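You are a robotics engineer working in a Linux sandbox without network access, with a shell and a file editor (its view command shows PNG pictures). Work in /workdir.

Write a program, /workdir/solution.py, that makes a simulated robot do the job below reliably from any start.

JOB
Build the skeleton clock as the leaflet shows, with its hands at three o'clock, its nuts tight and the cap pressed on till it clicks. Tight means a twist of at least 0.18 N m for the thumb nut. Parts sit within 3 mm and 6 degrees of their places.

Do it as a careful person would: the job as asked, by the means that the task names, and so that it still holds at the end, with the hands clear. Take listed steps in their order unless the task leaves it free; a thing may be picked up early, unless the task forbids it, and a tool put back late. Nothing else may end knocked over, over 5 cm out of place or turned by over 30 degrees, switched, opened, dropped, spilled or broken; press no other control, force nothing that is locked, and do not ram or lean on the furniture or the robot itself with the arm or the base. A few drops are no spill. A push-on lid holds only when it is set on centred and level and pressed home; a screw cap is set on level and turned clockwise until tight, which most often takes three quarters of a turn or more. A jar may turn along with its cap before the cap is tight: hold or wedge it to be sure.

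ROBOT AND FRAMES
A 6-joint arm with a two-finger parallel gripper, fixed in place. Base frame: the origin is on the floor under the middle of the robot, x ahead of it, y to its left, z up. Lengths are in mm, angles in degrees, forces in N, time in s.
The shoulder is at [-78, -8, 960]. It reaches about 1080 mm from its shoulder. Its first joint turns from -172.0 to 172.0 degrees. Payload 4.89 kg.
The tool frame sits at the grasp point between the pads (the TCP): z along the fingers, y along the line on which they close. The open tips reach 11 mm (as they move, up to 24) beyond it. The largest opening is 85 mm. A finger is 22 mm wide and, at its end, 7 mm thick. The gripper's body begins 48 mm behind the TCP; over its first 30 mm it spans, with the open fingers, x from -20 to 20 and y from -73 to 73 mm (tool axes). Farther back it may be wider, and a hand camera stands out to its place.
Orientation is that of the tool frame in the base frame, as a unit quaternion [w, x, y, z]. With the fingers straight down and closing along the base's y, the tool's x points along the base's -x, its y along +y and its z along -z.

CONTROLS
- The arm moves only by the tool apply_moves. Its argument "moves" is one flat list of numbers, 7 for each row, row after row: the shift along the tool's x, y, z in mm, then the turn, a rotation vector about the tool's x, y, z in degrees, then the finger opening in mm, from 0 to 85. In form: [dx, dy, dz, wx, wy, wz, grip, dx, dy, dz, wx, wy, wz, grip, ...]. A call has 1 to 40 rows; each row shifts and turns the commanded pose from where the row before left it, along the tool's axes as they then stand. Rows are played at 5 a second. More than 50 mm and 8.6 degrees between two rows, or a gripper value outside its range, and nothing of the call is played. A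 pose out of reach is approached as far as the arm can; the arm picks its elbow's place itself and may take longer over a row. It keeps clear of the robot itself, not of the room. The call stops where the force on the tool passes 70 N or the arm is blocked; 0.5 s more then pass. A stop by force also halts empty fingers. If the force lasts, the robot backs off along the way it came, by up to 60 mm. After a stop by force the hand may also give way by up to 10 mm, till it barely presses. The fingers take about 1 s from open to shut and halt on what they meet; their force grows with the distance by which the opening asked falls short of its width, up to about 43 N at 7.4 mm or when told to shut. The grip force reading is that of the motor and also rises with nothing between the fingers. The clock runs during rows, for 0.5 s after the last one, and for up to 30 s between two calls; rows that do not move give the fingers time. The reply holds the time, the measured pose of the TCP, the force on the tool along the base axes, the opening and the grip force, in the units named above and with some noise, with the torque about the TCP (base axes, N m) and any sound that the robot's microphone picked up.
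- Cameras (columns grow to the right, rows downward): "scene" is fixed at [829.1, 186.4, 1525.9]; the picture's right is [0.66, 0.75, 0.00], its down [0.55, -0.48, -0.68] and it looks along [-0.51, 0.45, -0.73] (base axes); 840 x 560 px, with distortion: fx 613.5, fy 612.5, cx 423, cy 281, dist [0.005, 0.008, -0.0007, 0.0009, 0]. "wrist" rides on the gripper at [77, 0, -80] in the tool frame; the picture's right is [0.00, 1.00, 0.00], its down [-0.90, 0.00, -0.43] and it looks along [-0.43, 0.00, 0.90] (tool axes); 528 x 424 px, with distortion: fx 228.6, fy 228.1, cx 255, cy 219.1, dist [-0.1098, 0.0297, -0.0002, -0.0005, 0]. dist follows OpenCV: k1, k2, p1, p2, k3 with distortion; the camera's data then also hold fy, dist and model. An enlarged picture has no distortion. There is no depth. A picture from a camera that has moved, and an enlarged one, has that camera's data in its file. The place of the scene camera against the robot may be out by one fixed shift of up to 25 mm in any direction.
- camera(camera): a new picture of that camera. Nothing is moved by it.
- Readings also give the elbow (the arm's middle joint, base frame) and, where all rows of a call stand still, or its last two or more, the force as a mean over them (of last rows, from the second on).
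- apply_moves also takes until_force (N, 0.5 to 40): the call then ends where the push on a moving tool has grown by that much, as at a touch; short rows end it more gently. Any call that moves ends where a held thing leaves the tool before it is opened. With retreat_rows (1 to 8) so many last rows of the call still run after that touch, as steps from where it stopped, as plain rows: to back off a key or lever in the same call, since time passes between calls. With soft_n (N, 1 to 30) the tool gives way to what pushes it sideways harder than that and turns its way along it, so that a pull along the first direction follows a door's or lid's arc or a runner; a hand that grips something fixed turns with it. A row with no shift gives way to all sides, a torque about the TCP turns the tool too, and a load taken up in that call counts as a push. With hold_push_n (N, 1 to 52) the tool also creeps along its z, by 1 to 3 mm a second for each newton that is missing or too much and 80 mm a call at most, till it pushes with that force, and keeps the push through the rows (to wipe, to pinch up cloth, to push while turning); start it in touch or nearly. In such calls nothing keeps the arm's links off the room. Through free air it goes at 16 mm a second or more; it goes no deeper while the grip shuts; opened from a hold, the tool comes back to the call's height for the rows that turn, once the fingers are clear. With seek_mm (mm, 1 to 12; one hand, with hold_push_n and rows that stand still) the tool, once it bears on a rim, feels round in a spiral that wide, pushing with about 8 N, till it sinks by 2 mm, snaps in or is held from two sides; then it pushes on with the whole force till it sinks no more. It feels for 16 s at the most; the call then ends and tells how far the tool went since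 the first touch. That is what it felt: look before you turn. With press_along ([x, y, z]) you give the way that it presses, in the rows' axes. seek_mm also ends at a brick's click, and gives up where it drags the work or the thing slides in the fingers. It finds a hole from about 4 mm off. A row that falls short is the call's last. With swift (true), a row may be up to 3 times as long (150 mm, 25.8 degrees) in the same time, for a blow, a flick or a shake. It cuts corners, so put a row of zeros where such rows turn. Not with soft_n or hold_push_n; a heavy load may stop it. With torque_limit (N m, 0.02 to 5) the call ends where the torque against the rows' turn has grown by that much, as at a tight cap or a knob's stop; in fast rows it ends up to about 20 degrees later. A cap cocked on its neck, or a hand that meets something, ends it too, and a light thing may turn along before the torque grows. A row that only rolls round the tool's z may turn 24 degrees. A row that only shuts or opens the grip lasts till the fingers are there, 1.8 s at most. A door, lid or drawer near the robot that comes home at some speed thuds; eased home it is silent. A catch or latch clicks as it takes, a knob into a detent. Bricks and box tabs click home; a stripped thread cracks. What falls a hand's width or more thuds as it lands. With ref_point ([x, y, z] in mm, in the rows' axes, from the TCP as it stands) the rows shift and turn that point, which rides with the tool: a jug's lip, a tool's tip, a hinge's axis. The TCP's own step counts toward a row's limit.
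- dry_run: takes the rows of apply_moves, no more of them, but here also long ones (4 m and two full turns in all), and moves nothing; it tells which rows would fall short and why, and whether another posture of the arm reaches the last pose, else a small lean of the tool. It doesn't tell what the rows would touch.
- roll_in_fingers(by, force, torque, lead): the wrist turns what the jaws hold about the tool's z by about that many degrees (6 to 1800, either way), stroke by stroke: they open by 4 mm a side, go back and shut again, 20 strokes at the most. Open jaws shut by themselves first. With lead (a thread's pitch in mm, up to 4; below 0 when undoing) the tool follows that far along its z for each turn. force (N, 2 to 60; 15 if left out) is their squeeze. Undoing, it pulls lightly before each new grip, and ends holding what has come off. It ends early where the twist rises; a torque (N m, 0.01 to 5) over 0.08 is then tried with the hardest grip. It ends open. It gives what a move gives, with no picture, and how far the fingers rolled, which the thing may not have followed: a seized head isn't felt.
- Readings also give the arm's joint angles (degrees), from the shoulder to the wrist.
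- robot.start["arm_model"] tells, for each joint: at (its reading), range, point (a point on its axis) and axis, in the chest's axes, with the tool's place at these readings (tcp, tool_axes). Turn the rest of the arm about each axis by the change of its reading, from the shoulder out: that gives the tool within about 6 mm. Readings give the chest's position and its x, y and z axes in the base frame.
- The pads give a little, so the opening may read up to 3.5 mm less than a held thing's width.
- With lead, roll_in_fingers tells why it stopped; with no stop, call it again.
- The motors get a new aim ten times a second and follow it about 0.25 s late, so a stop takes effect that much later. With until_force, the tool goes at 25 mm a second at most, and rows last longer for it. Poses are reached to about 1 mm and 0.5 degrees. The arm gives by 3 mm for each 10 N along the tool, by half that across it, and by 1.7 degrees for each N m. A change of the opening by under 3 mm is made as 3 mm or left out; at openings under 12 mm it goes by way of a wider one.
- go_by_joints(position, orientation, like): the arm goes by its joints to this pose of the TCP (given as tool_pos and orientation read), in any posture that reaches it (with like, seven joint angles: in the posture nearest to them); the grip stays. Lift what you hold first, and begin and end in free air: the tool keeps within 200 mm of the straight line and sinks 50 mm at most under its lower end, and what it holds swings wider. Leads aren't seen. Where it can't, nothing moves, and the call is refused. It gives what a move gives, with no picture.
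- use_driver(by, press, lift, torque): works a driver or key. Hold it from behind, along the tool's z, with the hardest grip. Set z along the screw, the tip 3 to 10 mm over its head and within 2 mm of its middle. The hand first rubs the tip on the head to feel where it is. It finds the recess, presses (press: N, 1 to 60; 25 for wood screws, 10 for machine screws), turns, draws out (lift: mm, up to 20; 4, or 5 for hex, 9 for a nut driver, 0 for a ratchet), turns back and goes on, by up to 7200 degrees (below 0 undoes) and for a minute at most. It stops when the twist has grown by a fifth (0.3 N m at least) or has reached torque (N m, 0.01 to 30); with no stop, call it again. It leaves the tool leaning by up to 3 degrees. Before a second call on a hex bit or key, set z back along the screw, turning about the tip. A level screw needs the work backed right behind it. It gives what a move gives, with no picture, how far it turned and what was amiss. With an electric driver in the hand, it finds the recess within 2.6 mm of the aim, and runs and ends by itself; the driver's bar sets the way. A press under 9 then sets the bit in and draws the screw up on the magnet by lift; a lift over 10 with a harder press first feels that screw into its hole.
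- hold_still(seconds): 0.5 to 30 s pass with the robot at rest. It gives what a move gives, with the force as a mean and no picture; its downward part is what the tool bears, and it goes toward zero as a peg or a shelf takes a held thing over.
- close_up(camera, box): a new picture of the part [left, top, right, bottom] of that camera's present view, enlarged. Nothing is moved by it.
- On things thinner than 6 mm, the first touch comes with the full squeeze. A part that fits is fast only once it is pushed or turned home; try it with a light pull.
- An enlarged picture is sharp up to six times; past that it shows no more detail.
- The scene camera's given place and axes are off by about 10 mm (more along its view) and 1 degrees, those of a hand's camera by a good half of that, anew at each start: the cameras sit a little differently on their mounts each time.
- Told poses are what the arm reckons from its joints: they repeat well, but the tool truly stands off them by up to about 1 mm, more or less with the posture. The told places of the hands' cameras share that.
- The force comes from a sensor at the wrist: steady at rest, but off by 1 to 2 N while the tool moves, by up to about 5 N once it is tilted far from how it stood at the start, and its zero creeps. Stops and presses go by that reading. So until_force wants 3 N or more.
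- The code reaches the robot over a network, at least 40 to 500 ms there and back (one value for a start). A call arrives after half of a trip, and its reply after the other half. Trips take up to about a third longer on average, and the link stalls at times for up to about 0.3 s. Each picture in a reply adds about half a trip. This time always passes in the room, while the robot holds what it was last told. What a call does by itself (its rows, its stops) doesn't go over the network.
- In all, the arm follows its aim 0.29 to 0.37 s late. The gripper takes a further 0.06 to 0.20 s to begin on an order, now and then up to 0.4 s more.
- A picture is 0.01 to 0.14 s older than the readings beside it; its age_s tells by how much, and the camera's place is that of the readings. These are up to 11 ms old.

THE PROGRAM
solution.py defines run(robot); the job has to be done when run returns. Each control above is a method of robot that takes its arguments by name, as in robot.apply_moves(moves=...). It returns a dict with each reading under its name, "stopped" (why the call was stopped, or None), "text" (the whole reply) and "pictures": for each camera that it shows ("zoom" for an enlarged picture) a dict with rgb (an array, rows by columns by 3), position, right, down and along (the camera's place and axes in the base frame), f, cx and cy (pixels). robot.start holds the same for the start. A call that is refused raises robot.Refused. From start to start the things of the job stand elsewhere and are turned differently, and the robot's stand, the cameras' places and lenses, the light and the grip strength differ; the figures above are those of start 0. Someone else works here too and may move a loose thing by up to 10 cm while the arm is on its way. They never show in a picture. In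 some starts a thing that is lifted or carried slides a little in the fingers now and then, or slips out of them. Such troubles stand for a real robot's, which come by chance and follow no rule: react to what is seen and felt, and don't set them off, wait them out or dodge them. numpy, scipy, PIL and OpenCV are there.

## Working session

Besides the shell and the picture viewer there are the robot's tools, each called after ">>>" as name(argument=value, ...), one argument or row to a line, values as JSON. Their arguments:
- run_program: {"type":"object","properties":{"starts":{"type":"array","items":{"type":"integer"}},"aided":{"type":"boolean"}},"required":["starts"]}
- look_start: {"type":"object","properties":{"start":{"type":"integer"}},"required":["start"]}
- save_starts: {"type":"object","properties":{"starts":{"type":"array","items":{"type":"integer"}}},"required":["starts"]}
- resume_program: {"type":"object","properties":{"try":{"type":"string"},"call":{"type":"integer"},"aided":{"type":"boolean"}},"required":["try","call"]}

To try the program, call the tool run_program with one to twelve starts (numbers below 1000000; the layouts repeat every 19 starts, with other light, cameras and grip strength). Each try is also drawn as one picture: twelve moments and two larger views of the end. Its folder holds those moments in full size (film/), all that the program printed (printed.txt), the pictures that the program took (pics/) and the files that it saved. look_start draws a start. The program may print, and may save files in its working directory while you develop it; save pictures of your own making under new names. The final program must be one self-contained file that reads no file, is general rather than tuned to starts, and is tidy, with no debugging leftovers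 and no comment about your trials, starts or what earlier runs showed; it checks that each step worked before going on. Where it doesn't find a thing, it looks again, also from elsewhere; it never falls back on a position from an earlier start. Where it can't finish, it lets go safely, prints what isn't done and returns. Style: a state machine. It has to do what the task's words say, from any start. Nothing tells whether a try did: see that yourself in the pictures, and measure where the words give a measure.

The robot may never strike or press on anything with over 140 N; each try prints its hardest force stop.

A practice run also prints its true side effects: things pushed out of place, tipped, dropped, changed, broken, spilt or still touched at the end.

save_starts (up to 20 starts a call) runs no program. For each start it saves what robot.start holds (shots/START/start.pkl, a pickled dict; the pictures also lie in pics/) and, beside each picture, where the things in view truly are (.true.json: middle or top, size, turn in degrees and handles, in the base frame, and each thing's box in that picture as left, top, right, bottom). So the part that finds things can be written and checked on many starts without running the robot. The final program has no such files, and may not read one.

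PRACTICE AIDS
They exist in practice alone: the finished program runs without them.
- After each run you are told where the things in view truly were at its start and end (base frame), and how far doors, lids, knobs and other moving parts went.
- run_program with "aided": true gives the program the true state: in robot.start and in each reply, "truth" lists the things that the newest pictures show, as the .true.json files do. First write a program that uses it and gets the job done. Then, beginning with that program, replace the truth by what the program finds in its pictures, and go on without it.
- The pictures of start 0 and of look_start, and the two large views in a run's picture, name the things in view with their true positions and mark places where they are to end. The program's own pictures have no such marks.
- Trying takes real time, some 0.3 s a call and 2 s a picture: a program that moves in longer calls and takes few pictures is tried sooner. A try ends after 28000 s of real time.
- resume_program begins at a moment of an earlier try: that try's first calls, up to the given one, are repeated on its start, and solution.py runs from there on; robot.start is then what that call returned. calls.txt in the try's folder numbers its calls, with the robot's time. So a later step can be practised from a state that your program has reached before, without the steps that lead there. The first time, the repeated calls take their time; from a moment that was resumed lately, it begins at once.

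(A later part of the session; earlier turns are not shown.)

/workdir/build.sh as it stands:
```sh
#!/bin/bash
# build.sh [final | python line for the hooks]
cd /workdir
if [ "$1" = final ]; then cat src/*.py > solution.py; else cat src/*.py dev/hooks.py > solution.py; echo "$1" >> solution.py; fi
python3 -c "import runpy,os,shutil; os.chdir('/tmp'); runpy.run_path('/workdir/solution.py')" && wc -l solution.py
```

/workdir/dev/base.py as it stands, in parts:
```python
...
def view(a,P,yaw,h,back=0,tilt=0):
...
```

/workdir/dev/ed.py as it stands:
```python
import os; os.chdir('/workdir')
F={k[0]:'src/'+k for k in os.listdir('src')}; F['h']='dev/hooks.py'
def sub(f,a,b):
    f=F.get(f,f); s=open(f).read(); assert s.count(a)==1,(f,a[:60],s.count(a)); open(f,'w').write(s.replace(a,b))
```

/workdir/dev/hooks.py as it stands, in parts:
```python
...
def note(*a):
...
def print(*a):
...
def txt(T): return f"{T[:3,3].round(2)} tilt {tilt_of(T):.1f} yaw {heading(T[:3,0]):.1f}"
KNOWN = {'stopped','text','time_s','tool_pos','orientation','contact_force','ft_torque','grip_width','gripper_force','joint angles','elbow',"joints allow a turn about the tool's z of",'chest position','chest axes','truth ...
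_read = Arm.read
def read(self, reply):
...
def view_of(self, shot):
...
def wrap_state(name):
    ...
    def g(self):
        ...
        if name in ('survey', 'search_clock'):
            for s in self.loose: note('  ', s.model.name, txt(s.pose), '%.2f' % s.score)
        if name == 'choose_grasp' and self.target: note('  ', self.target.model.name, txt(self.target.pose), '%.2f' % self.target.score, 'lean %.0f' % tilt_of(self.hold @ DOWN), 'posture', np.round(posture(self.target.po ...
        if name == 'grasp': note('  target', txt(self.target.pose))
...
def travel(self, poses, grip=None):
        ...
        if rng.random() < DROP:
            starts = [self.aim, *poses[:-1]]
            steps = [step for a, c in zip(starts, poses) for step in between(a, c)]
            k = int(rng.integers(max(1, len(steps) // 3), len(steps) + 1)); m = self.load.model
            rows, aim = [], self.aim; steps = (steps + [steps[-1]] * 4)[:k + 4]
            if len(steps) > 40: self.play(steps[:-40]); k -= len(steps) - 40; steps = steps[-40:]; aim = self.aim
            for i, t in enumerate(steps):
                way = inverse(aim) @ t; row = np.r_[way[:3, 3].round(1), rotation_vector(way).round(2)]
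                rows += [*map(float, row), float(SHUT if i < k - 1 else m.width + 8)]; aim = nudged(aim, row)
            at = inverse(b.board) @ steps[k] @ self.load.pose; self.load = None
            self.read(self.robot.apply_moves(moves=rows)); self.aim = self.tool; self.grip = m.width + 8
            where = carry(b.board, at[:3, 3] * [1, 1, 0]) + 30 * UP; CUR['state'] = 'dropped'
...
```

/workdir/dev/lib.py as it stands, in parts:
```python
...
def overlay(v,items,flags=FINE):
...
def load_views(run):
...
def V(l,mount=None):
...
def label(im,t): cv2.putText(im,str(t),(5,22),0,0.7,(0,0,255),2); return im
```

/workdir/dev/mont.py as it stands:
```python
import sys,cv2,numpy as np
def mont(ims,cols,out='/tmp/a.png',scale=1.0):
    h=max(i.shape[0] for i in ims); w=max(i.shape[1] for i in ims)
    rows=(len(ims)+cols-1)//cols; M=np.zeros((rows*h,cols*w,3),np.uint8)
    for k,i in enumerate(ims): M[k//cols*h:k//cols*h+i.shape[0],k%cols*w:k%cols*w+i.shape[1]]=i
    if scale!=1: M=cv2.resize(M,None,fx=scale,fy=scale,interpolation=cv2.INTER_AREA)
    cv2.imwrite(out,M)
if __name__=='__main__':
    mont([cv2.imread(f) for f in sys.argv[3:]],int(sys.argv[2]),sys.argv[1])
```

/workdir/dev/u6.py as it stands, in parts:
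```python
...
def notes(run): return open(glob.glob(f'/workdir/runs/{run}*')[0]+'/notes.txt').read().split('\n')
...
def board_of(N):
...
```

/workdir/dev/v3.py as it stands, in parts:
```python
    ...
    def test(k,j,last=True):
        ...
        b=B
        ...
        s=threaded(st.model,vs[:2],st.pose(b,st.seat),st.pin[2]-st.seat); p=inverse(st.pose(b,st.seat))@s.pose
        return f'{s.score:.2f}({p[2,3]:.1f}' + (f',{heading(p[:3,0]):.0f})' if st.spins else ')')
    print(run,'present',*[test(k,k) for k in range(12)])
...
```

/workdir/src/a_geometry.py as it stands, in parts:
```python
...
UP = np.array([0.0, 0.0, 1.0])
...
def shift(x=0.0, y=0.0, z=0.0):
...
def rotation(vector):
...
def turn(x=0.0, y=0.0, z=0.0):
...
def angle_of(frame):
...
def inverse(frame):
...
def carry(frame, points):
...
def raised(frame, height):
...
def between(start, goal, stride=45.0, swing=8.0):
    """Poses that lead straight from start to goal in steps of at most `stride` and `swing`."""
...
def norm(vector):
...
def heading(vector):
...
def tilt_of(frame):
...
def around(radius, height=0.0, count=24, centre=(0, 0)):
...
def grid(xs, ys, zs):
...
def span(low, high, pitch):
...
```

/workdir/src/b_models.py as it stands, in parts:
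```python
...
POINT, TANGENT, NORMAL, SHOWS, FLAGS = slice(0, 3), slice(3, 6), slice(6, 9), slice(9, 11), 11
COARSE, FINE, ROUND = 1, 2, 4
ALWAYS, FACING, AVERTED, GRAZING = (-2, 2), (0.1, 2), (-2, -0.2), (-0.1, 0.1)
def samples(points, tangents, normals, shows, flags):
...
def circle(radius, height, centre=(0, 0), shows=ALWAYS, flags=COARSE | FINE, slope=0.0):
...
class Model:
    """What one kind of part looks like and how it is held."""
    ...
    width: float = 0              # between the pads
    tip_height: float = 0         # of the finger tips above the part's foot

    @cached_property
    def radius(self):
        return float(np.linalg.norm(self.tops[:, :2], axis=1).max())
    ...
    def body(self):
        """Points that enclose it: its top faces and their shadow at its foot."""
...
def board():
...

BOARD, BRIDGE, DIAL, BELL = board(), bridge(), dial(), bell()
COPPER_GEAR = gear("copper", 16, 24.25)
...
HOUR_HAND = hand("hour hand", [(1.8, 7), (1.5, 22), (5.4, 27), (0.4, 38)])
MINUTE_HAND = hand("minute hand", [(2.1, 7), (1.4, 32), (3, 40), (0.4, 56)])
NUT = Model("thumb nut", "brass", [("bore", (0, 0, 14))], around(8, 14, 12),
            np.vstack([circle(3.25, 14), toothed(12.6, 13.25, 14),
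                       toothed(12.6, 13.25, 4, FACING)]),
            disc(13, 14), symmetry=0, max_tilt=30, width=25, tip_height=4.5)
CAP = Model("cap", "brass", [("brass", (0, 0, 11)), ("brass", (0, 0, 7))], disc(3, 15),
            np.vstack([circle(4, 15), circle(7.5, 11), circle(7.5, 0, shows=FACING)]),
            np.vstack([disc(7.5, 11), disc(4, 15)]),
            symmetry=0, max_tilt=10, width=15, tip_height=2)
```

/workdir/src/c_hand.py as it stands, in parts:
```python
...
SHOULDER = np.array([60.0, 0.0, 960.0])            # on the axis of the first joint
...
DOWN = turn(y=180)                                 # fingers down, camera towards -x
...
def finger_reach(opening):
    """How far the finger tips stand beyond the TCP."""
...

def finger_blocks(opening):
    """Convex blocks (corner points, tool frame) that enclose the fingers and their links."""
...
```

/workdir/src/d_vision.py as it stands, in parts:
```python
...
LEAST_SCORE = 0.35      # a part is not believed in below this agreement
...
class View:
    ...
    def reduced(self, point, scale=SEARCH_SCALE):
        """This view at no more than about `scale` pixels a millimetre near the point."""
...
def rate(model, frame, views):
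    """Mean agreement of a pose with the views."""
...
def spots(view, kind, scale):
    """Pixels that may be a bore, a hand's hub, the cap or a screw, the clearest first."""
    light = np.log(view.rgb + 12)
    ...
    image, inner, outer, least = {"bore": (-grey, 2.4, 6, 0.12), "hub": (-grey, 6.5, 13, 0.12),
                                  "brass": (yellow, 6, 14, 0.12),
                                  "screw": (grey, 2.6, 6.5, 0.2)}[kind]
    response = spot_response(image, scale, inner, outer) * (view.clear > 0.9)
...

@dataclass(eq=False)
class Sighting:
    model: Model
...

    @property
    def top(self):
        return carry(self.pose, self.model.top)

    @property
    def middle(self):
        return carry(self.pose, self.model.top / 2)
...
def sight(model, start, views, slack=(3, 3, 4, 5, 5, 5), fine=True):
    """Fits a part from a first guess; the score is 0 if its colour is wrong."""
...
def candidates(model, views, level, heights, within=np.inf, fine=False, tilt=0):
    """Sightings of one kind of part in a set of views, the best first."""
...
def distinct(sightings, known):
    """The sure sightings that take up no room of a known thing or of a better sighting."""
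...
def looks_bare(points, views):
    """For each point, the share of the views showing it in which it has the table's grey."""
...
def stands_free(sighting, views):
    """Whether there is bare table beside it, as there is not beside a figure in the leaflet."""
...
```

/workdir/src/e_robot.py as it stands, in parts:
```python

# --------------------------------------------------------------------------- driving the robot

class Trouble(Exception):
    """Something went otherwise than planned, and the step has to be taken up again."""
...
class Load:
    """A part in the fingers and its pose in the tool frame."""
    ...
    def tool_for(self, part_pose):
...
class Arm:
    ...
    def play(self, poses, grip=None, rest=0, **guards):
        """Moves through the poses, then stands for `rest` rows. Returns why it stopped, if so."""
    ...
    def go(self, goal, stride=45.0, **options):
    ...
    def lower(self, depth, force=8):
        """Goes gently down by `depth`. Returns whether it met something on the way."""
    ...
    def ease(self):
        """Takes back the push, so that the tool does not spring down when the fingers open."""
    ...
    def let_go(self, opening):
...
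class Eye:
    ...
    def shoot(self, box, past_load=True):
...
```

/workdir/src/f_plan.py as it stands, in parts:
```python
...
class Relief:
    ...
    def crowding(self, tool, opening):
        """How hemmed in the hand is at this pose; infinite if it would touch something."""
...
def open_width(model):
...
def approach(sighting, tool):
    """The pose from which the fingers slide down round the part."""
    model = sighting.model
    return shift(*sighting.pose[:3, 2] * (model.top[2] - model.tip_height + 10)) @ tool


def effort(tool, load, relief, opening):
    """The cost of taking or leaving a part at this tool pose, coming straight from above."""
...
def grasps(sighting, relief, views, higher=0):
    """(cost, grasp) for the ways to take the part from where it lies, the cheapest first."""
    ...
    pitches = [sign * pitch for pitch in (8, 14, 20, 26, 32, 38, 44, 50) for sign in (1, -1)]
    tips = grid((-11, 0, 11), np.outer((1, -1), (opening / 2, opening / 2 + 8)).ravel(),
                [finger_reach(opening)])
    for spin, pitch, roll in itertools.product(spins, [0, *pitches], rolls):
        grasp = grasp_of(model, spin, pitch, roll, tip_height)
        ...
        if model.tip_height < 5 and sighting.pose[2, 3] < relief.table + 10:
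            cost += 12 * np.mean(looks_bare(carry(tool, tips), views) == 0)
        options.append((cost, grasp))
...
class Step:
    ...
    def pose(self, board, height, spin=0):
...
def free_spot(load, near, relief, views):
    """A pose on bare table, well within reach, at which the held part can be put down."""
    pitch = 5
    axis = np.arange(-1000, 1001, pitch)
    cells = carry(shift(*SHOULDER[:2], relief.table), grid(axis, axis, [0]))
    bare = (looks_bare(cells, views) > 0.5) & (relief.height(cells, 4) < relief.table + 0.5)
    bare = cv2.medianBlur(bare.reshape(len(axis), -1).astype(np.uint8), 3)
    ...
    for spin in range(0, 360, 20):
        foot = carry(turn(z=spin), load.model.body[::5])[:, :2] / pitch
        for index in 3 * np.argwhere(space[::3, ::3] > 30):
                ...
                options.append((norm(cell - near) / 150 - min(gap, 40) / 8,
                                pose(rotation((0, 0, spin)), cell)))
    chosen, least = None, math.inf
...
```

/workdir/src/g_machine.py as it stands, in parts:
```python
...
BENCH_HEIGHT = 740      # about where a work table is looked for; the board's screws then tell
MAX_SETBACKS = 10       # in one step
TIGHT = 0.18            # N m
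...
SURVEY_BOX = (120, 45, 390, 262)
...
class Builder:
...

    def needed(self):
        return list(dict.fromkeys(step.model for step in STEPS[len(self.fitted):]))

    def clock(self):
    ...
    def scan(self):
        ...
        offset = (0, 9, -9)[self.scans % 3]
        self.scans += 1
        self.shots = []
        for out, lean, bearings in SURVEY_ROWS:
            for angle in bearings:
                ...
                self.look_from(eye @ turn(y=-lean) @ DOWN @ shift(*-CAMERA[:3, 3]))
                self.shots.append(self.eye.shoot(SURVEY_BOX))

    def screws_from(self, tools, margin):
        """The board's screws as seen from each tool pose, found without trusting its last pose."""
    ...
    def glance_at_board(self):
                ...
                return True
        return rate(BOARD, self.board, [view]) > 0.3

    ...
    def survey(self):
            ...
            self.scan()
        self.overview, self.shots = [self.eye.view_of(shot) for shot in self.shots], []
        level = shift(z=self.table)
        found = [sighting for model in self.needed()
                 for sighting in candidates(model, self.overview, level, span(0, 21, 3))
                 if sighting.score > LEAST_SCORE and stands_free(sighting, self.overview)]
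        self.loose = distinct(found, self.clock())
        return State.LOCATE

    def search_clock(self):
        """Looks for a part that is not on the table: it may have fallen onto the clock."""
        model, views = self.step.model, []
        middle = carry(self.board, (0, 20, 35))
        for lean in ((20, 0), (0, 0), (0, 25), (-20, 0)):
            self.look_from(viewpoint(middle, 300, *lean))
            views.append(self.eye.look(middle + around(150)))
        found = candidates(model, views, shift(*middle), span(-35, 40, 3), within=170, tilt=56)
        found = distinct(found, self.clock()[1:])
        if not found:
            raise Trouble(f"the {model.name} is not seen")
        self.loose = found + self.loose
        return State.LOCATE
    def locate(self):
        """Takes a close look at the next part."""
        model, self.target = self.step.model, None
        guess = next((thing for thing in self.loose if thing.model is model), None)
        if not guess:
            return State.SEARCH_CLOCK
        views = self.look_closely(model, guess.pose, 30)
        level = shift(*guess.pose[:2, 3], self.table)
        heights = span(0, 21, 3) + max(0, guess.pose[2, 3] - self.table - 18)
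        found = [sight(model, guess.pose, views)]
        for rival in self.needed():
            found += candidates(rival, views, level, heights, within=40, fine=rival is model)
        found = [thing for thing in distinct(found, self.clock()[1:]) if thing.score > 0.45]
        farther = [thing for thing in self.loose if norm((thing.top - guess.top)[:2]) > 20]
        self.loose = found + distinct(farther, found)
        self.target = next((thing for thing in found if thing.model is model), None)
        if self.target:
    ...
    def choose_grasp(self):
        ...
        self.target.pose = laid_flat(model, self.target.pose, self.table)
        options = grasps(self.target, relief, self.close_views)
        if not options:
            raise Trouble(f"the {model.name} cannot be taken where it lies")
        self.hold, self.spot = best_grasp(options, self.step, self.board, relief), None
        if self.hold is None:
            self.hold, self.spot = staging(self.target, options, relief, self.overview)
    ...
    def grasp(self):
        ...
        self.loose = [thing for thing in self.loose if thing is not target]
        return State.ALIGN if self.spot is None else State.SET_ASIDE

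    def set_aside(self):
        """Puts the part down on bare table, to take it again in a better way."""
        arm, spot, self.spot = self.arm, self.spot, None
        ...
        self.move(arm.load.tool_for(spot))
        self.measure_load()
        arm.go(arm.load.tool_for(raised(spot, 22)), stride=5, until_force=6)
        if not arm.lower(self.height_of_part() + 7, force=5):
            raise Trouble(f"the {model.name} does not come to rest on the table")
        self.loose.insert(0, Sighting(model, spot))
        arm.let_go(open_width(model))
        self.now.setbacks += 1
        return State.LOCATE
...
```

```bash
cd /workdir/dev && grep -n "locate   --\|choose_g  " ../runs/022_start45/notes.txt | tail -14 | cut -c1-140; cat > v1.py <<'E'
from lib import *
ims=[]
for a in sys.argv[1:]:
    run,pics=a.split(':')
    L=load_views(run.replace('/','_start'))
    for i in map(int,pics.split(',')): ims.append(label(overlay(V(L[i]),[]),f'{run[-2:]}:{i}'))
mont(ims,4 if len(ims)>6 else 3,scale=0.7 if len(ims)>6 else 0.9)
E
python3 v1.py 022/43:105,106,109,110 022/54:184,185,206,207 022/45:129,130,131,132
```

```text
278:  774.6 locate   -- bell pic 112
280:  786.3 choose_g    bell [-139.03  731.89  740.43] tilt 0.0 yaw 0.0 0.76 lean 0 posture [648.  -1.] spot None
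300:  829.0 locate   -- bell's thumb nut pic 120
302:  840.1 choose_g    thumb nut [722.47 627.97 740.43] tilt 0.0 yaw -0.0 0.84 lean 8 posture [768.  -1.] spot None
330:  910.5 locate   -- bell's thumb nut pic 132
342:  989.9 locate   -- bell's thumb nut pic 152
344: 1015.6 choose_g    thumb nut [721.55 627.46 740.43] tilt 0.0 yaw 0.0 0.85 lean 8 posture [767.  -1.] spot None
408: 1199.8 locate   -- hour hand at three pic 160
419: 1259.2 locate   -- hour hand at three pic 176
421: 1270.4 choose_g    hour hand [142.15 665.69 740.43] tilt 0.0 yaw -24.9 0.75 lean 0 posture [559. -96.] spot None
441: 1311.4 locate   -- minute hand at twelve pic 184
443: 1318.4 choose_g    minute hand [ 66.53 704.03 740.43] tilt 0.0 yaw 162.3 0.75 lean 0 posture [593. -72.] spot None
463: 1359.6 locate   -- cap pic 192
465: 1367.4 choose_g    cap [ 33.62 564.78 740.43] tilt 0.0 yaw -0.0 0.82 lean 0 posture [452.  -5.] spot None
```

View /tmp/a.png

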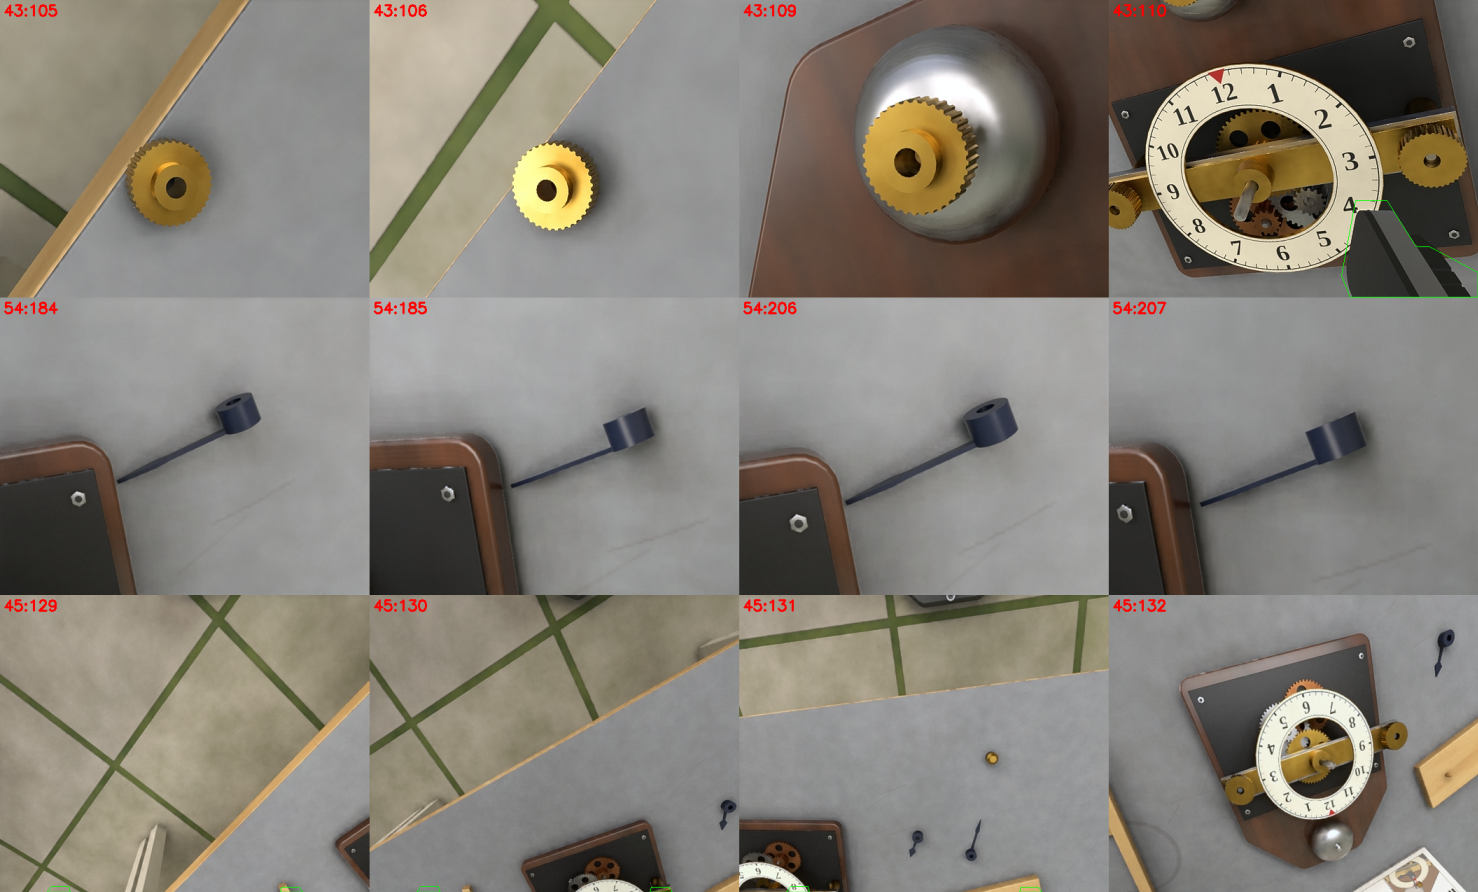

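```bash
cd /workdir/dev && awk '$1>295 && $1<365' ../runs/022_start53/notes.txt | grep -v "grasp       z" | cut -c1-170; awk '$1>80 && $1<200' ../runs/022_start44/notes.txt | grep -v "grasp       z\|board n" | grep "copper\|>>" | cut -c1-140
```

```text
  304.1 grasp      target [1009.03  221.82  749.04] tilt 0.1 yaw -126.5
  304.1 align    -- dial pic 59
  315.1 align      board n 0 moved [0. 0. 0.] -0.00 miss 0.00 max 0.00
  315.1 align    >> ALIGN: the backboard is not where it was
  315.1 recover  -- dial pic 62
  315.1 align    -- dial pic 62
  327.1 align      board n 0 moved [0. 0. 0.] -0.00 miss 0.00 max 0.00
  327.1 align    >> ALIGN: the backboard is not where it was
  327.1 recover  -- dial pic 65
  327.1 align    -- dial pic 65
  331.8 align      in hand pic 66 d [ 0.2   0.16 -0.07] rot [0.17 0.05 0.11] score 0.71
  337.6 insert   -- dial pic 67
  343.6 insert      z 87.3 F [ 0.  -0.4  2.6] Tz -0.02 w 19.6 part [ 0.22 -0.24 56.31] tilt 0.1 yaw 0.2  
  343.6 release  -- dial pic 67
  346.7 verify   -- dial pic 67
  354.8 verify     board n 4 moved [-0.42  0.46  0.  ] -0.00 miss 0.05 max 0.09
  354.8 verify     on pin [-0.03 -0.43 56.22] tilt 0.0 yaw -0.3 0.64
  354.8 verify   >> done: dial
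  354.8 locate   -- left thumb nut pic 70
  363.2 choose_g -- left thumb nut pic 72
  363.2 choose_g    thumb nut [868.26  17.27 740.83] tilt 0.0 yaw -0.0 0.86 lean 0 posture [699.   4.] spot None
  363.2 grasp    -- left thumb nut pic 72
   97.7 survey   -- copper gear pic 24
   97.7 locate   -- copper gear pic 24
   97.7 search_c -- copper gear pic 24
  124.2 search_c >> SEARCH_CLOCK: the copper gear is not seen
  124.2 recover  -- copper gear pic 28
  124.2 verify   -- copper gear pic 28
  130.1 survey   -- copper gear pic 31
  172.0 survey      copper gear [487.76 322.07 740.3 ] tilt 0.3 yaw 69.2 0.65
  172.0 locate   -- copper gear pic 44
  192.9 choose_g -- copper gear pic 46
  192.9 choose_g    copper gear [487.69 322.44 740.17] tilt 0.0 yaw 69.2 0.74 lean 8 posture [385.   1.] spot None
  192.9 grasp    -- copper gear pic 46
```

```bash
cd /workdir/dev && awk '$1>90 && $1<100' ../runs/022_start44/notes.txt | cut -c1-160; python3 v1.py 022/53:59,60,61,65 022/44:0,1,2,3,4,5,6,7
```

```text
   97.7 calibrat   board n 43 moved [ 2.16 -1.53  0.44] 0.10 miss 0.17 max 0.67
   97.7 calibrat   board n 43 moved [ 2.16 -1.53  0.44] 0.10 miss 0.17 max 0.67
   97.7 calibrat mount [ 78.46   4.97 -80.57] [-0.04 -0.56 -0.55] board [828.11 337.58 740.17] tilt 0.0 yaw -126.9 gain [1.02 1.   0.94]
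   97.7 survey   -- copper gear pic 24
   97.7 survey      thumb nut [778.06  92.38 740.59] tilt 0.9 yaw 0.0 0.85
   97.7 survey      thumb nut [818.11 -47.93 740.13] tilt 0.7 yaw 0.0 0.83
   97.7 survey      thumb nut [782.95 156.62 739.91] tilt 0.7 yaw 0.0 0.82
   97.7 survey      minute hand [443.48 395.57 739.77] tilt 0.8 yaw 10.4 0.79
   97.7 survey      dial [1071.12   87.78  749.19] tilt 5.9 yaw -29.8 0.79
   97.7 survey      brass gear [493.24 481.65 739.94] tilt 0.3 yaw 58.0 0.76
   97.7 survey      hour hand [649.89 277.5  740.09] tilt 2.4 yaw -6.7 0.75
   97.7 survey      cap [442.9  528.82 740.55] tilt 1.1 yaw 0.0 0.75
   97.7 survey      bridge [927.13  32.53 751.34] tilt 3.9 yaw -41.5 0.75
   97.7 survey      bell [485.66 323.03 735.67] tilt 6.3 yaw 0.2 0.70
   97.7 survey      steel gear [556.3  269.1  740.23] tilt 0.3 yaw 53.6 0.67
   97.7 survey      bell [707.09 565.55 739.57] tilt 1.4 yaw 0.0 0.65
   97.7 survey      cap [903.24 592.77 747.09] tilt 8.3 yaw 0.0 0.56
   97.7 survey      cap [895.17 587.54 763.22] tilt 14.9 yaw -1.2 0.48
   97.7 locate   -- copper gear pic 24
   97.7 search_c -- copper gear pic 24
```

View /tmp/a.png

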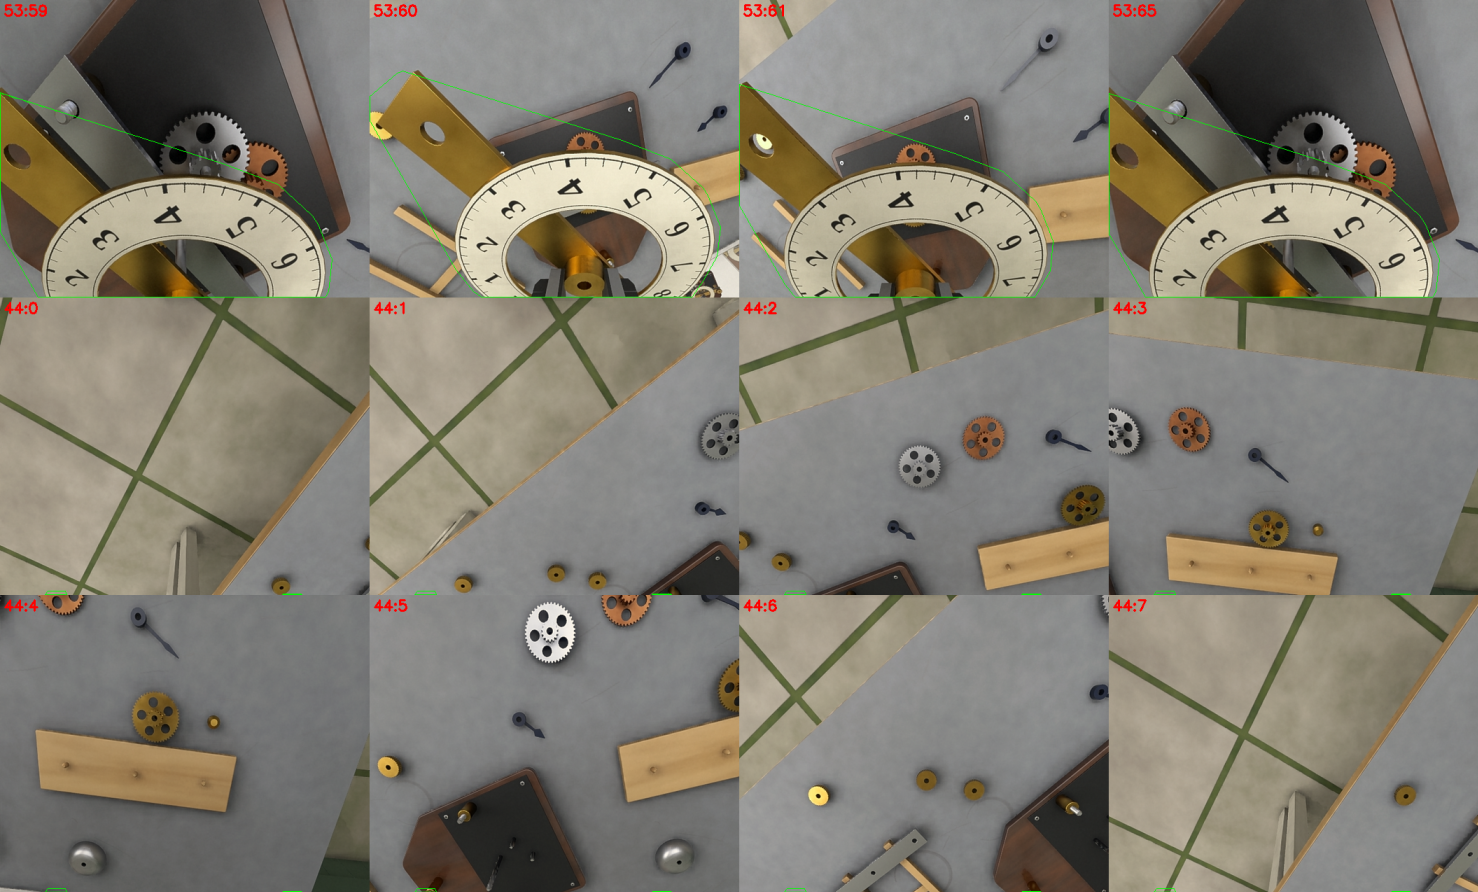

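```bash
cd /workdir && cp -r src /tmp/src_022 && cd dev && cat > p3.py <<'E'
from ed import *
# ---- models
sub('b','''    tip_height: float = 0         # of the finger tips above the part's foot
''','''    tip_height: float = 0         # of the finger tips above the part's foot
    upright: "Model" = None       # if it has tumbled: the model of the same part standing,
    attitude: np.ndarray = None   # and the pose of that model in this one's frame
''')
sub('b','''BOARD, BRIDGE, DIAL, BELL = ''','''def drum(radius, low, high):
    """The edges of a cylinder as they show from any side."""
    outward = around(1, count=36)
    rims = [circle(radius, height, shows=FACING, slope=slope)
            for height, end in ((low, -1), (high, 1)) for slope in (0, end * math.pi / 2)]
    sides = [samples(radius * outward + height * UP, np.tile(UP, (36, 1)), outward, GRAZING,
                     COARSE | FINE) for height in span(low + 0.7, high - 0.7, 1.2)]
    return np.vstack(rims + sides)


def tumbled(model, drums, spot, *turns):
    """The models of a small part, made of `drums`, that has come to rest after each turn."""
    top = model.top[2]
    rows = [drum(*sizes) for sizes in drums] + [circle(3.2, 0, shows=FACING, slope=-math.pi / 2)]
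    if model is not CAP:
        rows.append(circle(3.2, top, shows=FACING, slope=math.pi / 2))
    rows = np.vstack([*rows, model.edges[model.edges[:, FLAGS] < ROUND]])
    solid = np.vstack([model.tops] + [around(radius, height) for radius, low, high in drums
                                      for height in span(low, high, 2)])
    models = []
    for way in turns:
        attitude = way @ shift(z=5 - top)
        attitude = raised(attitude, -carry(attitude, solid)[:, 2].min())
        sightlines = rows[:, None, POINT] + span(1, 25, 1)[:, None] * attitude[2, :3]
        out, up = np.linalg.norm(sightlines[..., :2], axis=2), sightlines[..., 2]
        hidden = sum((out < radius - 1) & (up > low + 1) & (up < high - 1)
                     for radius, low, high in drums).any(1)
        edges = rows[~hidden & (rows[:, NORMAL] @ attitude[2, :3] > -0.6)]
        edges = np.hstack([carry(attitude, edges[:, POINT]), carry(way, edges[:, TANGENT]),
                           carry(way, edges[:, NORMAL]), edges[:, SHOWS.start:]])
        on_head, middle = tilt_of(way) > 179, carry(attitude, (0, 0, top - 5))
        anchors = ([("bore", (0, 0, attitude[2, 3]))] if on_head else
                   [(spot, middle + off) for off in (0, *around(1.5, count=4))])
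        models.append(Model(model.name, model.colour, anchors,
                            carry(attitude, around(5.5, top - 5, 12)), edges,
                            carry(attitude, solid), model.symmetry if on_head else 360,
                            max_tilt=16, width=model.width, upright=model, attitude=attitude))
    return models


BOARD, BRIDGE, DIAL, BELL = ''')
s=open(F['b']).read()+'''
ON_HEAD, ON_SIDE = turn(y=180), turn(y=90)
HAND_TURNS = ON_HEAD, ON_SIDE @ turn(z=-6), turn(y=-90) @ turn(z=6)
TUMBLED = {NUT: tumbled(NUT, [(6.5, 0, 4), (13, 4, 14)], "nut", ON_HEAD, ON_SIDE),
           CAP: tumbled(CAP, [(7.5, 0, 11), (4, 11, 15)], "brass", ON_HEAD, ON_SIDE, turn(y=131)),
           HOUR_HAND: tumbled(HOUR_HAND, [(8, 0, 10)], "hub", *HAND_TURNS),
           MINUTE_HAND: tumbled(MINUTE_HAND, [(8, 0, 10)], "hub", *HAND_TURNS)}
'''
open(F['b'],'w').write(s)
sub('d','''"brass": (yellow, 6, 14, 0.12),
''','''"brass": (yellow, 6, 14, 0.12), "nut": (yellow, 11, 22, 0.12),
''')
sub('d',"a hand's hub, the cap or a screw,","a hand's hub, the cap, a nut or a screw,")
# ---- travel
sub('e','''        starts = [self.aim, *poses[:-1]]
        steps = [step for a, b in zip(starts, poses) for step in between(a, b)]
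        stop = self.play(steps, grip, rest=1)
        for _ in range(3):
            if not stop and self.lag > 2:
                stop = self.play([], rest=1)
        if stop or self.lag > 5:
            self.aim = self.tool
            raise Trouble(f"the arm did not get where it was sent ({stop})")
''','''        if angle_of(inverse(self.aim) @ self.tool) > 0.5:       # a stop has left the aim in doubt
            self.aim = self.tool
        pace = CARRYING if self.load else ()
        for _ in range(3):
            legs = zip([self.aim, *poses[:-1]], poses)
            stop = self.play([step for a, b in legs for step in between(a, b, *pace)], grip, rest=1)
            if not stop and norm((self.tool - self.aim)[:3, 3]) < 3:
                return
            self.aim, poses = self.tool, poses[-1:]
            if stop:
                break
        raise Trouble(f"the arm did not get where it was sent ({stop or 'it fell short'})")
''')
sub('e','''    @property
    def lag(self):
        return norm((self.aim - self.tool)[:3, 3])

''','')
sub('e','''class Trouble(Exception):''','''CARRYING = 17, 4        # mm and degrees a row: what falls at this pace seldom tumbles


class Trouble(Exception):''')
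sub('e','''driving the robot

CARRYING''','''driving the robot

CARRYING''')
# ---- planning
sub('f','''    model = sighting.model
    return shift(*sighting.pose[:3, 2] * (model.top[2] - model.tip_height + 10)) @ tool
''','''    model = sighting.model
    if model.upright:
        return tool @ shift(z=-24)
    return shift(*sighting.pose[:3, 2] * (model.top[2] - model.tip_height + 10)) @ tool
''')
sub('f','''@dataclass(eq=False)
class Step:''','''def resting(load):
    """(cost, pose) for putting the held part down at the origin. A tumbled part is turned over
    so far that it falls onto its foot, or at least from its head onto its side."""
    model, options = load.model, []
    if not model.upright:
        return 0, np.eye(4)
    goal = 15 if tilt_of(model.attitude) < 115 else 88
    for lean in range(-36, 49, 4):
        tool = DOWN @ turn(y=lean)
        frame = tool @ load.pose
        hub = carry(frame @ model.attitude, model.upright.top - 5 * UP)
        lowest = min(carry(tool, finger_tips(model.width))[:, 2].min(),
                     carry(frame, model.tops)[:, 2].min())
        fall = hub[2] - lowest - model.width / 2
        cost = max(0, tilt_of(frame @ model.attitude) - goal) / 3 + abs(lean) / 8 + max(0, fall - 3)
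        options.append((cost, shift(-hub[0], -hub[1], -lowest) @ frame))
    return min(options, key=lambda option: option[0])


def righting_grasps(sighting, relief):
    """(cost, grasp) for the ways to take a tumbled part across its hub, the cheapest first."""
    model, part, options = sighting.model, sighting.pose @ sighting.model.attitude, []
    opening, reach = open_width(model), finger_reach(model.width)
    axis = carry(part, model.upright.top - np.outer(np.arange(0.5, 10), UP))
    pointer = carry(part, model.upright.tops)
    floor = max(sighting.pose[2, 3], relief.table) + 0.8
    for spin, lean, aside in itertools.product(range(0, 360, 15), range(-32, 49, 8),
                                               range(-10, 11, 2)):
        tool = (shift(*axis.mean(0)) @ turn(z=heading(part[:3, 2]) + spin) @ DOWN @ turn(y=lean)
                @ shift(aside, 0, -reach))
        if abs(tool[:3, 1] @ part[:3, 2]) > 0.12:
            continue
        room = carry(tool, finger_tips(model.width))[:, 2].min() - floor
        tool = tool @ shift(z=min(7, room / -tool[2, 2]))
        x, _, z = abs(carry(inverse(tool), axis)).T
        covered = ((x < 10.5) & (z < reach - 0.5)).sum()
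        x, y, z = carry(inverse(tool), pointer).T
        if covered < 4 or ((abs(x) < 12) & (abs(y) > model.width / 2 + 1.5) & (z < reach + 1)
                           & (abs(y) < opening / 2 + 13)).any():
            continue
        load = Load(model, inverse(tool) @ sighting.pose)
        cost = effort(tool, load, relief, opening)
        if cost < math.inf and relief.crowding(approach(sighting, tool), opening) < math.inf:
            cost += resting(load)[0] + abs(lean) / 8 + 2 * max(0, 8 - covered)
            options.append((cost, inverse(load.pose)))
    return sorted(options, key=lambda option: option[0])


@dataclass(eq=False)
class Step:''')
sub('c','''def finger_blocks(opening):''','''def finger_tips(opening):
    across = np.outer((1, -1), (opening / 2, opening / 2 + 8)).ravel()
    return grid((-11, 0, 11), across, [finger_reach(opening)])


def finger_blocks(opening):''')
sub('f','''    tips = grid((-11, 0, 11), np.outer((1, -1), (opening / 2, opening / 2 + 8)).ravel(),
                [finger_reach(opening)])
''','')
sub('f','looks_bare(carry(tool, tips), views)','looks_bare(carry(tool, finger_tips(opening)), views)')
sub('f','''    pitch = 5
    axis = np.arange(-1000, 1001, pitch)
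    cells = carry(shift(*SHOULDER[:2], relief.table), grid(axis, axis, [0]))
''','''    pitch, rest = 5, resting(load)[1]
    axis = np.arange(-650, 651, pitch)
    cells = carry(shift(*near[:2], relief.table), grid(axis, axis, [0]))
''')
sub('f','''foot = carry(turn(z=spin), load.model.body[::5])''','''foot = carry(turn(z=spin) @ rest, load.model.body[::5])''')
sub('f','''                                pose(rotation((0, 0, spin)), cell)))''','''                                pose(rotation((0, 0, spin)), cell) @ rest))''')
# ---- machine
sub('g','MAX_SETBACKS = 10 ','MAX_SETBACKS = 16 ')
sub('g','''        return list(dict.fromkeys(step.model for step in STEPS[len(self.fitted):]))
''','''        return list(dict.fromkeys(self.wanted + [step.model for step in STEPS[len(self.fitted):]]))
''')
sub('g','''    def needed(self):''','''    @property
    def wanted(self):
        """The models of the present step's part, standing and tumbled."""
        return [self.step.model, *TUMBLED.get(self.step.model, [])]

    def needed(self):''')
sub('g','''        self.scans += 1
        self.shots = []
''','''        self.scans, shots = self.scans + 1, []
''')
sub('g','''                self.shots.append(self.eye.shoot(SURVEY_BOX))
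''','''                shots.append(self.eye.shoot(SURVEY_BOX))
        self.shots = shots
''')
sub('g','''        self.overview, self.shots = [self.eye.view_of(shot) for shot in self.shots], []
        level = shift(z=self.table)
        found = [sighting for model in self.needed()
                 for sighting in candidates(model, self.overview, level, span(0, 21, 3))
                 if sighting.score > LEAST_SCORE and stands_free(sighting, self.overview)]
        self.loose = distinct(found, self.clock())
''','''        views = [self.eye.view_of(shot) for shot in self.shots]
        found = [sighting for model in self.needed()
                 for sighting in candidates(model, views, shift(z=self.table), span(0, 21, 3))
                 if sighting.score > LEAST_SCORE and stands_free(sighting, views)]
        self.loose = distinct(found, self.clock())
        self.overview, self.shots = [view.reduced(self.board[:3, 3], 0.7) for view in views], []
''')
sub('g','''        model, views = self.step.model, []
        middle = carry(self.board, (0, 20, 35))
''','''        middle, views = carry(self.board, (0, 20, 35)), []
''')
sub('g','''        found = candidates(model, views, shift(*middle), span(-35, 40, 3), within=170, tilt=56)
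        found = distinct(found, self.clock()[1:])
        if not found:
            raise Trouble(f"the {model.name} is not seen")
''','''        found = [sighting for model in self.wanted for sighting in
                 candidates(model, views, shift(*middle), span(-35, 40, 3), within=170, tilt=48)]
        found = distinct(found, self.clock()[1:])
        if not found:
            raise Trouble(f"the {self.step.model.name} is not seen")
''')
sub('g','''        model, self.target = self.step.model, None
        guess = next((thing for thing in self.loose if thing.model is model), None)
''','''        wanted, self.target = self.wanted, None
        guess = next((thing for thing in self.loose if thing.model in wanted), None)
''')
sub('g','''        views = self.look_closely(model, guess.pose, 30)
''','''        views = self.look_closely(guess.model, guess.pose, 30)
''')
sub('g','''        found = [sight(model, guess.pose, views)]
        for rival in self.needed():
            found += candidates(rival, views, level, heights, within=40, fine=rival is model)
''','''        found = [sight(guess.model, guess.pose, views)]
        for rival in self.needed():
            found += candidates(rival, views, level, heights, within=40, fine=rival in wanted)
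''')
sub('g','''for thing in found if thing.model is model), None)''','''for thing in found if thing.model in wanted), None)''')
sub('g','''        options = grasps(self.target, relief, self.close_views)
''','''        options = (righting_grasps(self.target, relief) if model.upright
                   else grasps(self.target, relief, self.close_views))
''')
sub('g','''        self.hold, self.spot = best_grasp(options, self.step, self.board, relief), None
''','''        self.hold, self.spot = None, None
        if not model.upright:
            self.hold = best_grasp(options, self.step, self.board, relief)
''')
sub('g','''        """Puts the part down on bare table, to take it again in a better way."""''','''        """Puts the part down on bare table, upright, to take it again in a better way."""''')
sub('g','''        self.measure_load()
        arm.go(arm.load.tool_for(raised(spot, 22)), stride=5, until_force=6)
        if not arm.lower(self.height_of_part() + 7, force=5):
            raise Trouble(f"the {model.name} does not come to rest on the table")
        self.loose.insert(0, Sighting(model, spot))
        arm.let_go(open_width(model))
''','''        if not model.upright:
            self.measure_load()
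        arm.go(arm.load.tool_for(raised(spot, 22)), stride=5, until_force=6)
        arm.slack = (arm.aim - arm.tool)[:3, 3]
        if not arm.lower(arm.part[2, 3] - spot[2, 3] + 7, force=5):
            raise Trouble(f"the {model.name} does not come to rest on the table")
        if model.upright:
            spot = shift(*carry(spot, model.top)[:2], self.table)
        self.loose.insert(0, Sighting(model.upright or model, spot))
        arm.ease()
        arm.let_go(open_width(model))
''')
sub('g','''            return State.ALIGN
        if arm.grip''','''            return State.SET_ASIDE if arm.load.model.upright else State.ALIGN
        if arm.grip''')
sub('g','return rate(BOARD, self.board, [view]) > 0.3','return rate(BOARD, self.board, [view]) > (0.18 if self.arm.load else 0.3)')
sub('h',"note('  ', s.model.name, txt(s.pose)","note('  ', nm(s.model), txt(s.pose)")
sub('h',"note('  ', self.target.model.name, txt(self.target.pose), '%.2f'","note('  ', nm(self.target.model), txt(self.target.pose), '%.2f'")
sub('h',"KNOWN = {","def nm(m): return m.name + (' [%.0f]' % tilt_of(m.attitude) if m.upright else '')\nKNOWN = {")
E
python3 p3.py && cd .. && ./build.sh && cd dev && cat > v4.py <<'E'
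from u6 import *
def nm(m): return m.name + (' [%.0f]' % tilt_of(m.attitude) if m.upright else '')
ims=[]
for run,pics,model,at in (('022_start43',(105,106),NUT,(765,-68)),('022_start54',(184,185),MINUTE_HAND,(477,300)),('022_start54',(206,207),MINUTE_HAND,(477,300)),('022_start43',(94,95),NUT,(781,-37))):
    L=load_views(run); vs=[V(L[i]) for i in pics]; f=[]
    for m in [model,*TUMBLED[model]]:
        t=time.time(); c=candidates(m,vs,shift(*at,740.3),span(0,21,3),within=40,fine=True); f+=c
        print(nm(m),len(m.edges),[f'{s.score:.2f}' for s in c[:3]],txt(c[0].pose) if c else '','%.1fs'%(time.time()-t))
    s=max(f,key=lambda s:s.score)
    ims+=[overlay(v,[(s.model,s.pose)]) for v in vs]
mont(ims,4,scale=0.75)
L=load_views('022_start53'); B=board_of(notes('022_start53'))
for i in (59,62,65): print(rate(BOARD,B,[V(L[i])]),[round(rate(BOARD,B@shift(*d),[V(L[i])]),2) for d in ((5,0,0),(0,5,0),(20,20,0),(-30,10,0))])
E
python3 v4.py
```

```text
2079 solution.py
thumb nut 254 ['0.63', '0.63', '0.00'] [765.42 -68.79 735.41] tilt 4.1 yaw 0.1 0.1s
thumb nut [180] 696 ['0.58', '0.57', '0.18'] [765.65 -68.12 738.23] tilt 0.6 yaw 1.8 0.1s
thumb nut [90] 586 ['0.23', '0.15', '0.13'] [759.61 -71.65 740.17] tilt 24.6 yaw -135.9 0.1s
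minute hand 124 ['0.39', '0.30', '0.19'] [476.46 306.56 738.59] tilt 4.8 yaw -116.8 0.2s
minute hand [180] 480 ['0.31', '0.00', '0.00'] [473.5  302.61 747.1 ] tilt 17.2 yaw -107.3 0.1s
minute hand [90] 387 ['0.62', '0.60', '0.58'] [473.77 305.05 739.46] tilt 9.8 yaw -121.5 0.1s
minute hand [90] 387 ['0.46', '0.46', '0.45'] [477.56 302.69 740.06] tilt 22.5 yaw -121.1 0.1s
minute hand 124 ['0.35', '0.33', '0.32'] [476.91 306.29 739.65] tilt 12.3 yaw -122.2 0.2s
minute hand [180] 480 ['0.37', '0.22', '0.21'] [473.66 306.86 747.12] tilt 7.9 yaw -121.9 0.1s
minute hand [90] 387 ['0.60', '0.59', '0.59'] [476.05 303.56 739.8 ] tilt 7.0 yaw -122.4 0.1s
minute hand [90] 387 ['0.48', '0.48', '0.47'] [476.18 303.59 739.77] tilt 7.9 yaw -121.5 0.1s
thumb nut 254 ['0.86', '0.86'] [781.25 -37.11 739.82] tilt 1.7 yaw -0.0 0.1s
thumb nut [180] 696 ['0.48', '0.48', '0.00'] [780.84 -37.12 743.44] tilt 2.2 yaw 1.4 0.0s
thumb nut [90] 586 ['0.22', '0.21', '0.14'] [781.84 -36.29 737.89] tilt 7.5 yaw -136.0 0.1s
0.30497244950179214 [0.24, 0.09, 0.01, 0.06]
0.33567931625869246 [0.26, 0.09, 0.01, 0.08]
0.3593738262469952 [0.3, 0.1, 0.0, 0.1]
```

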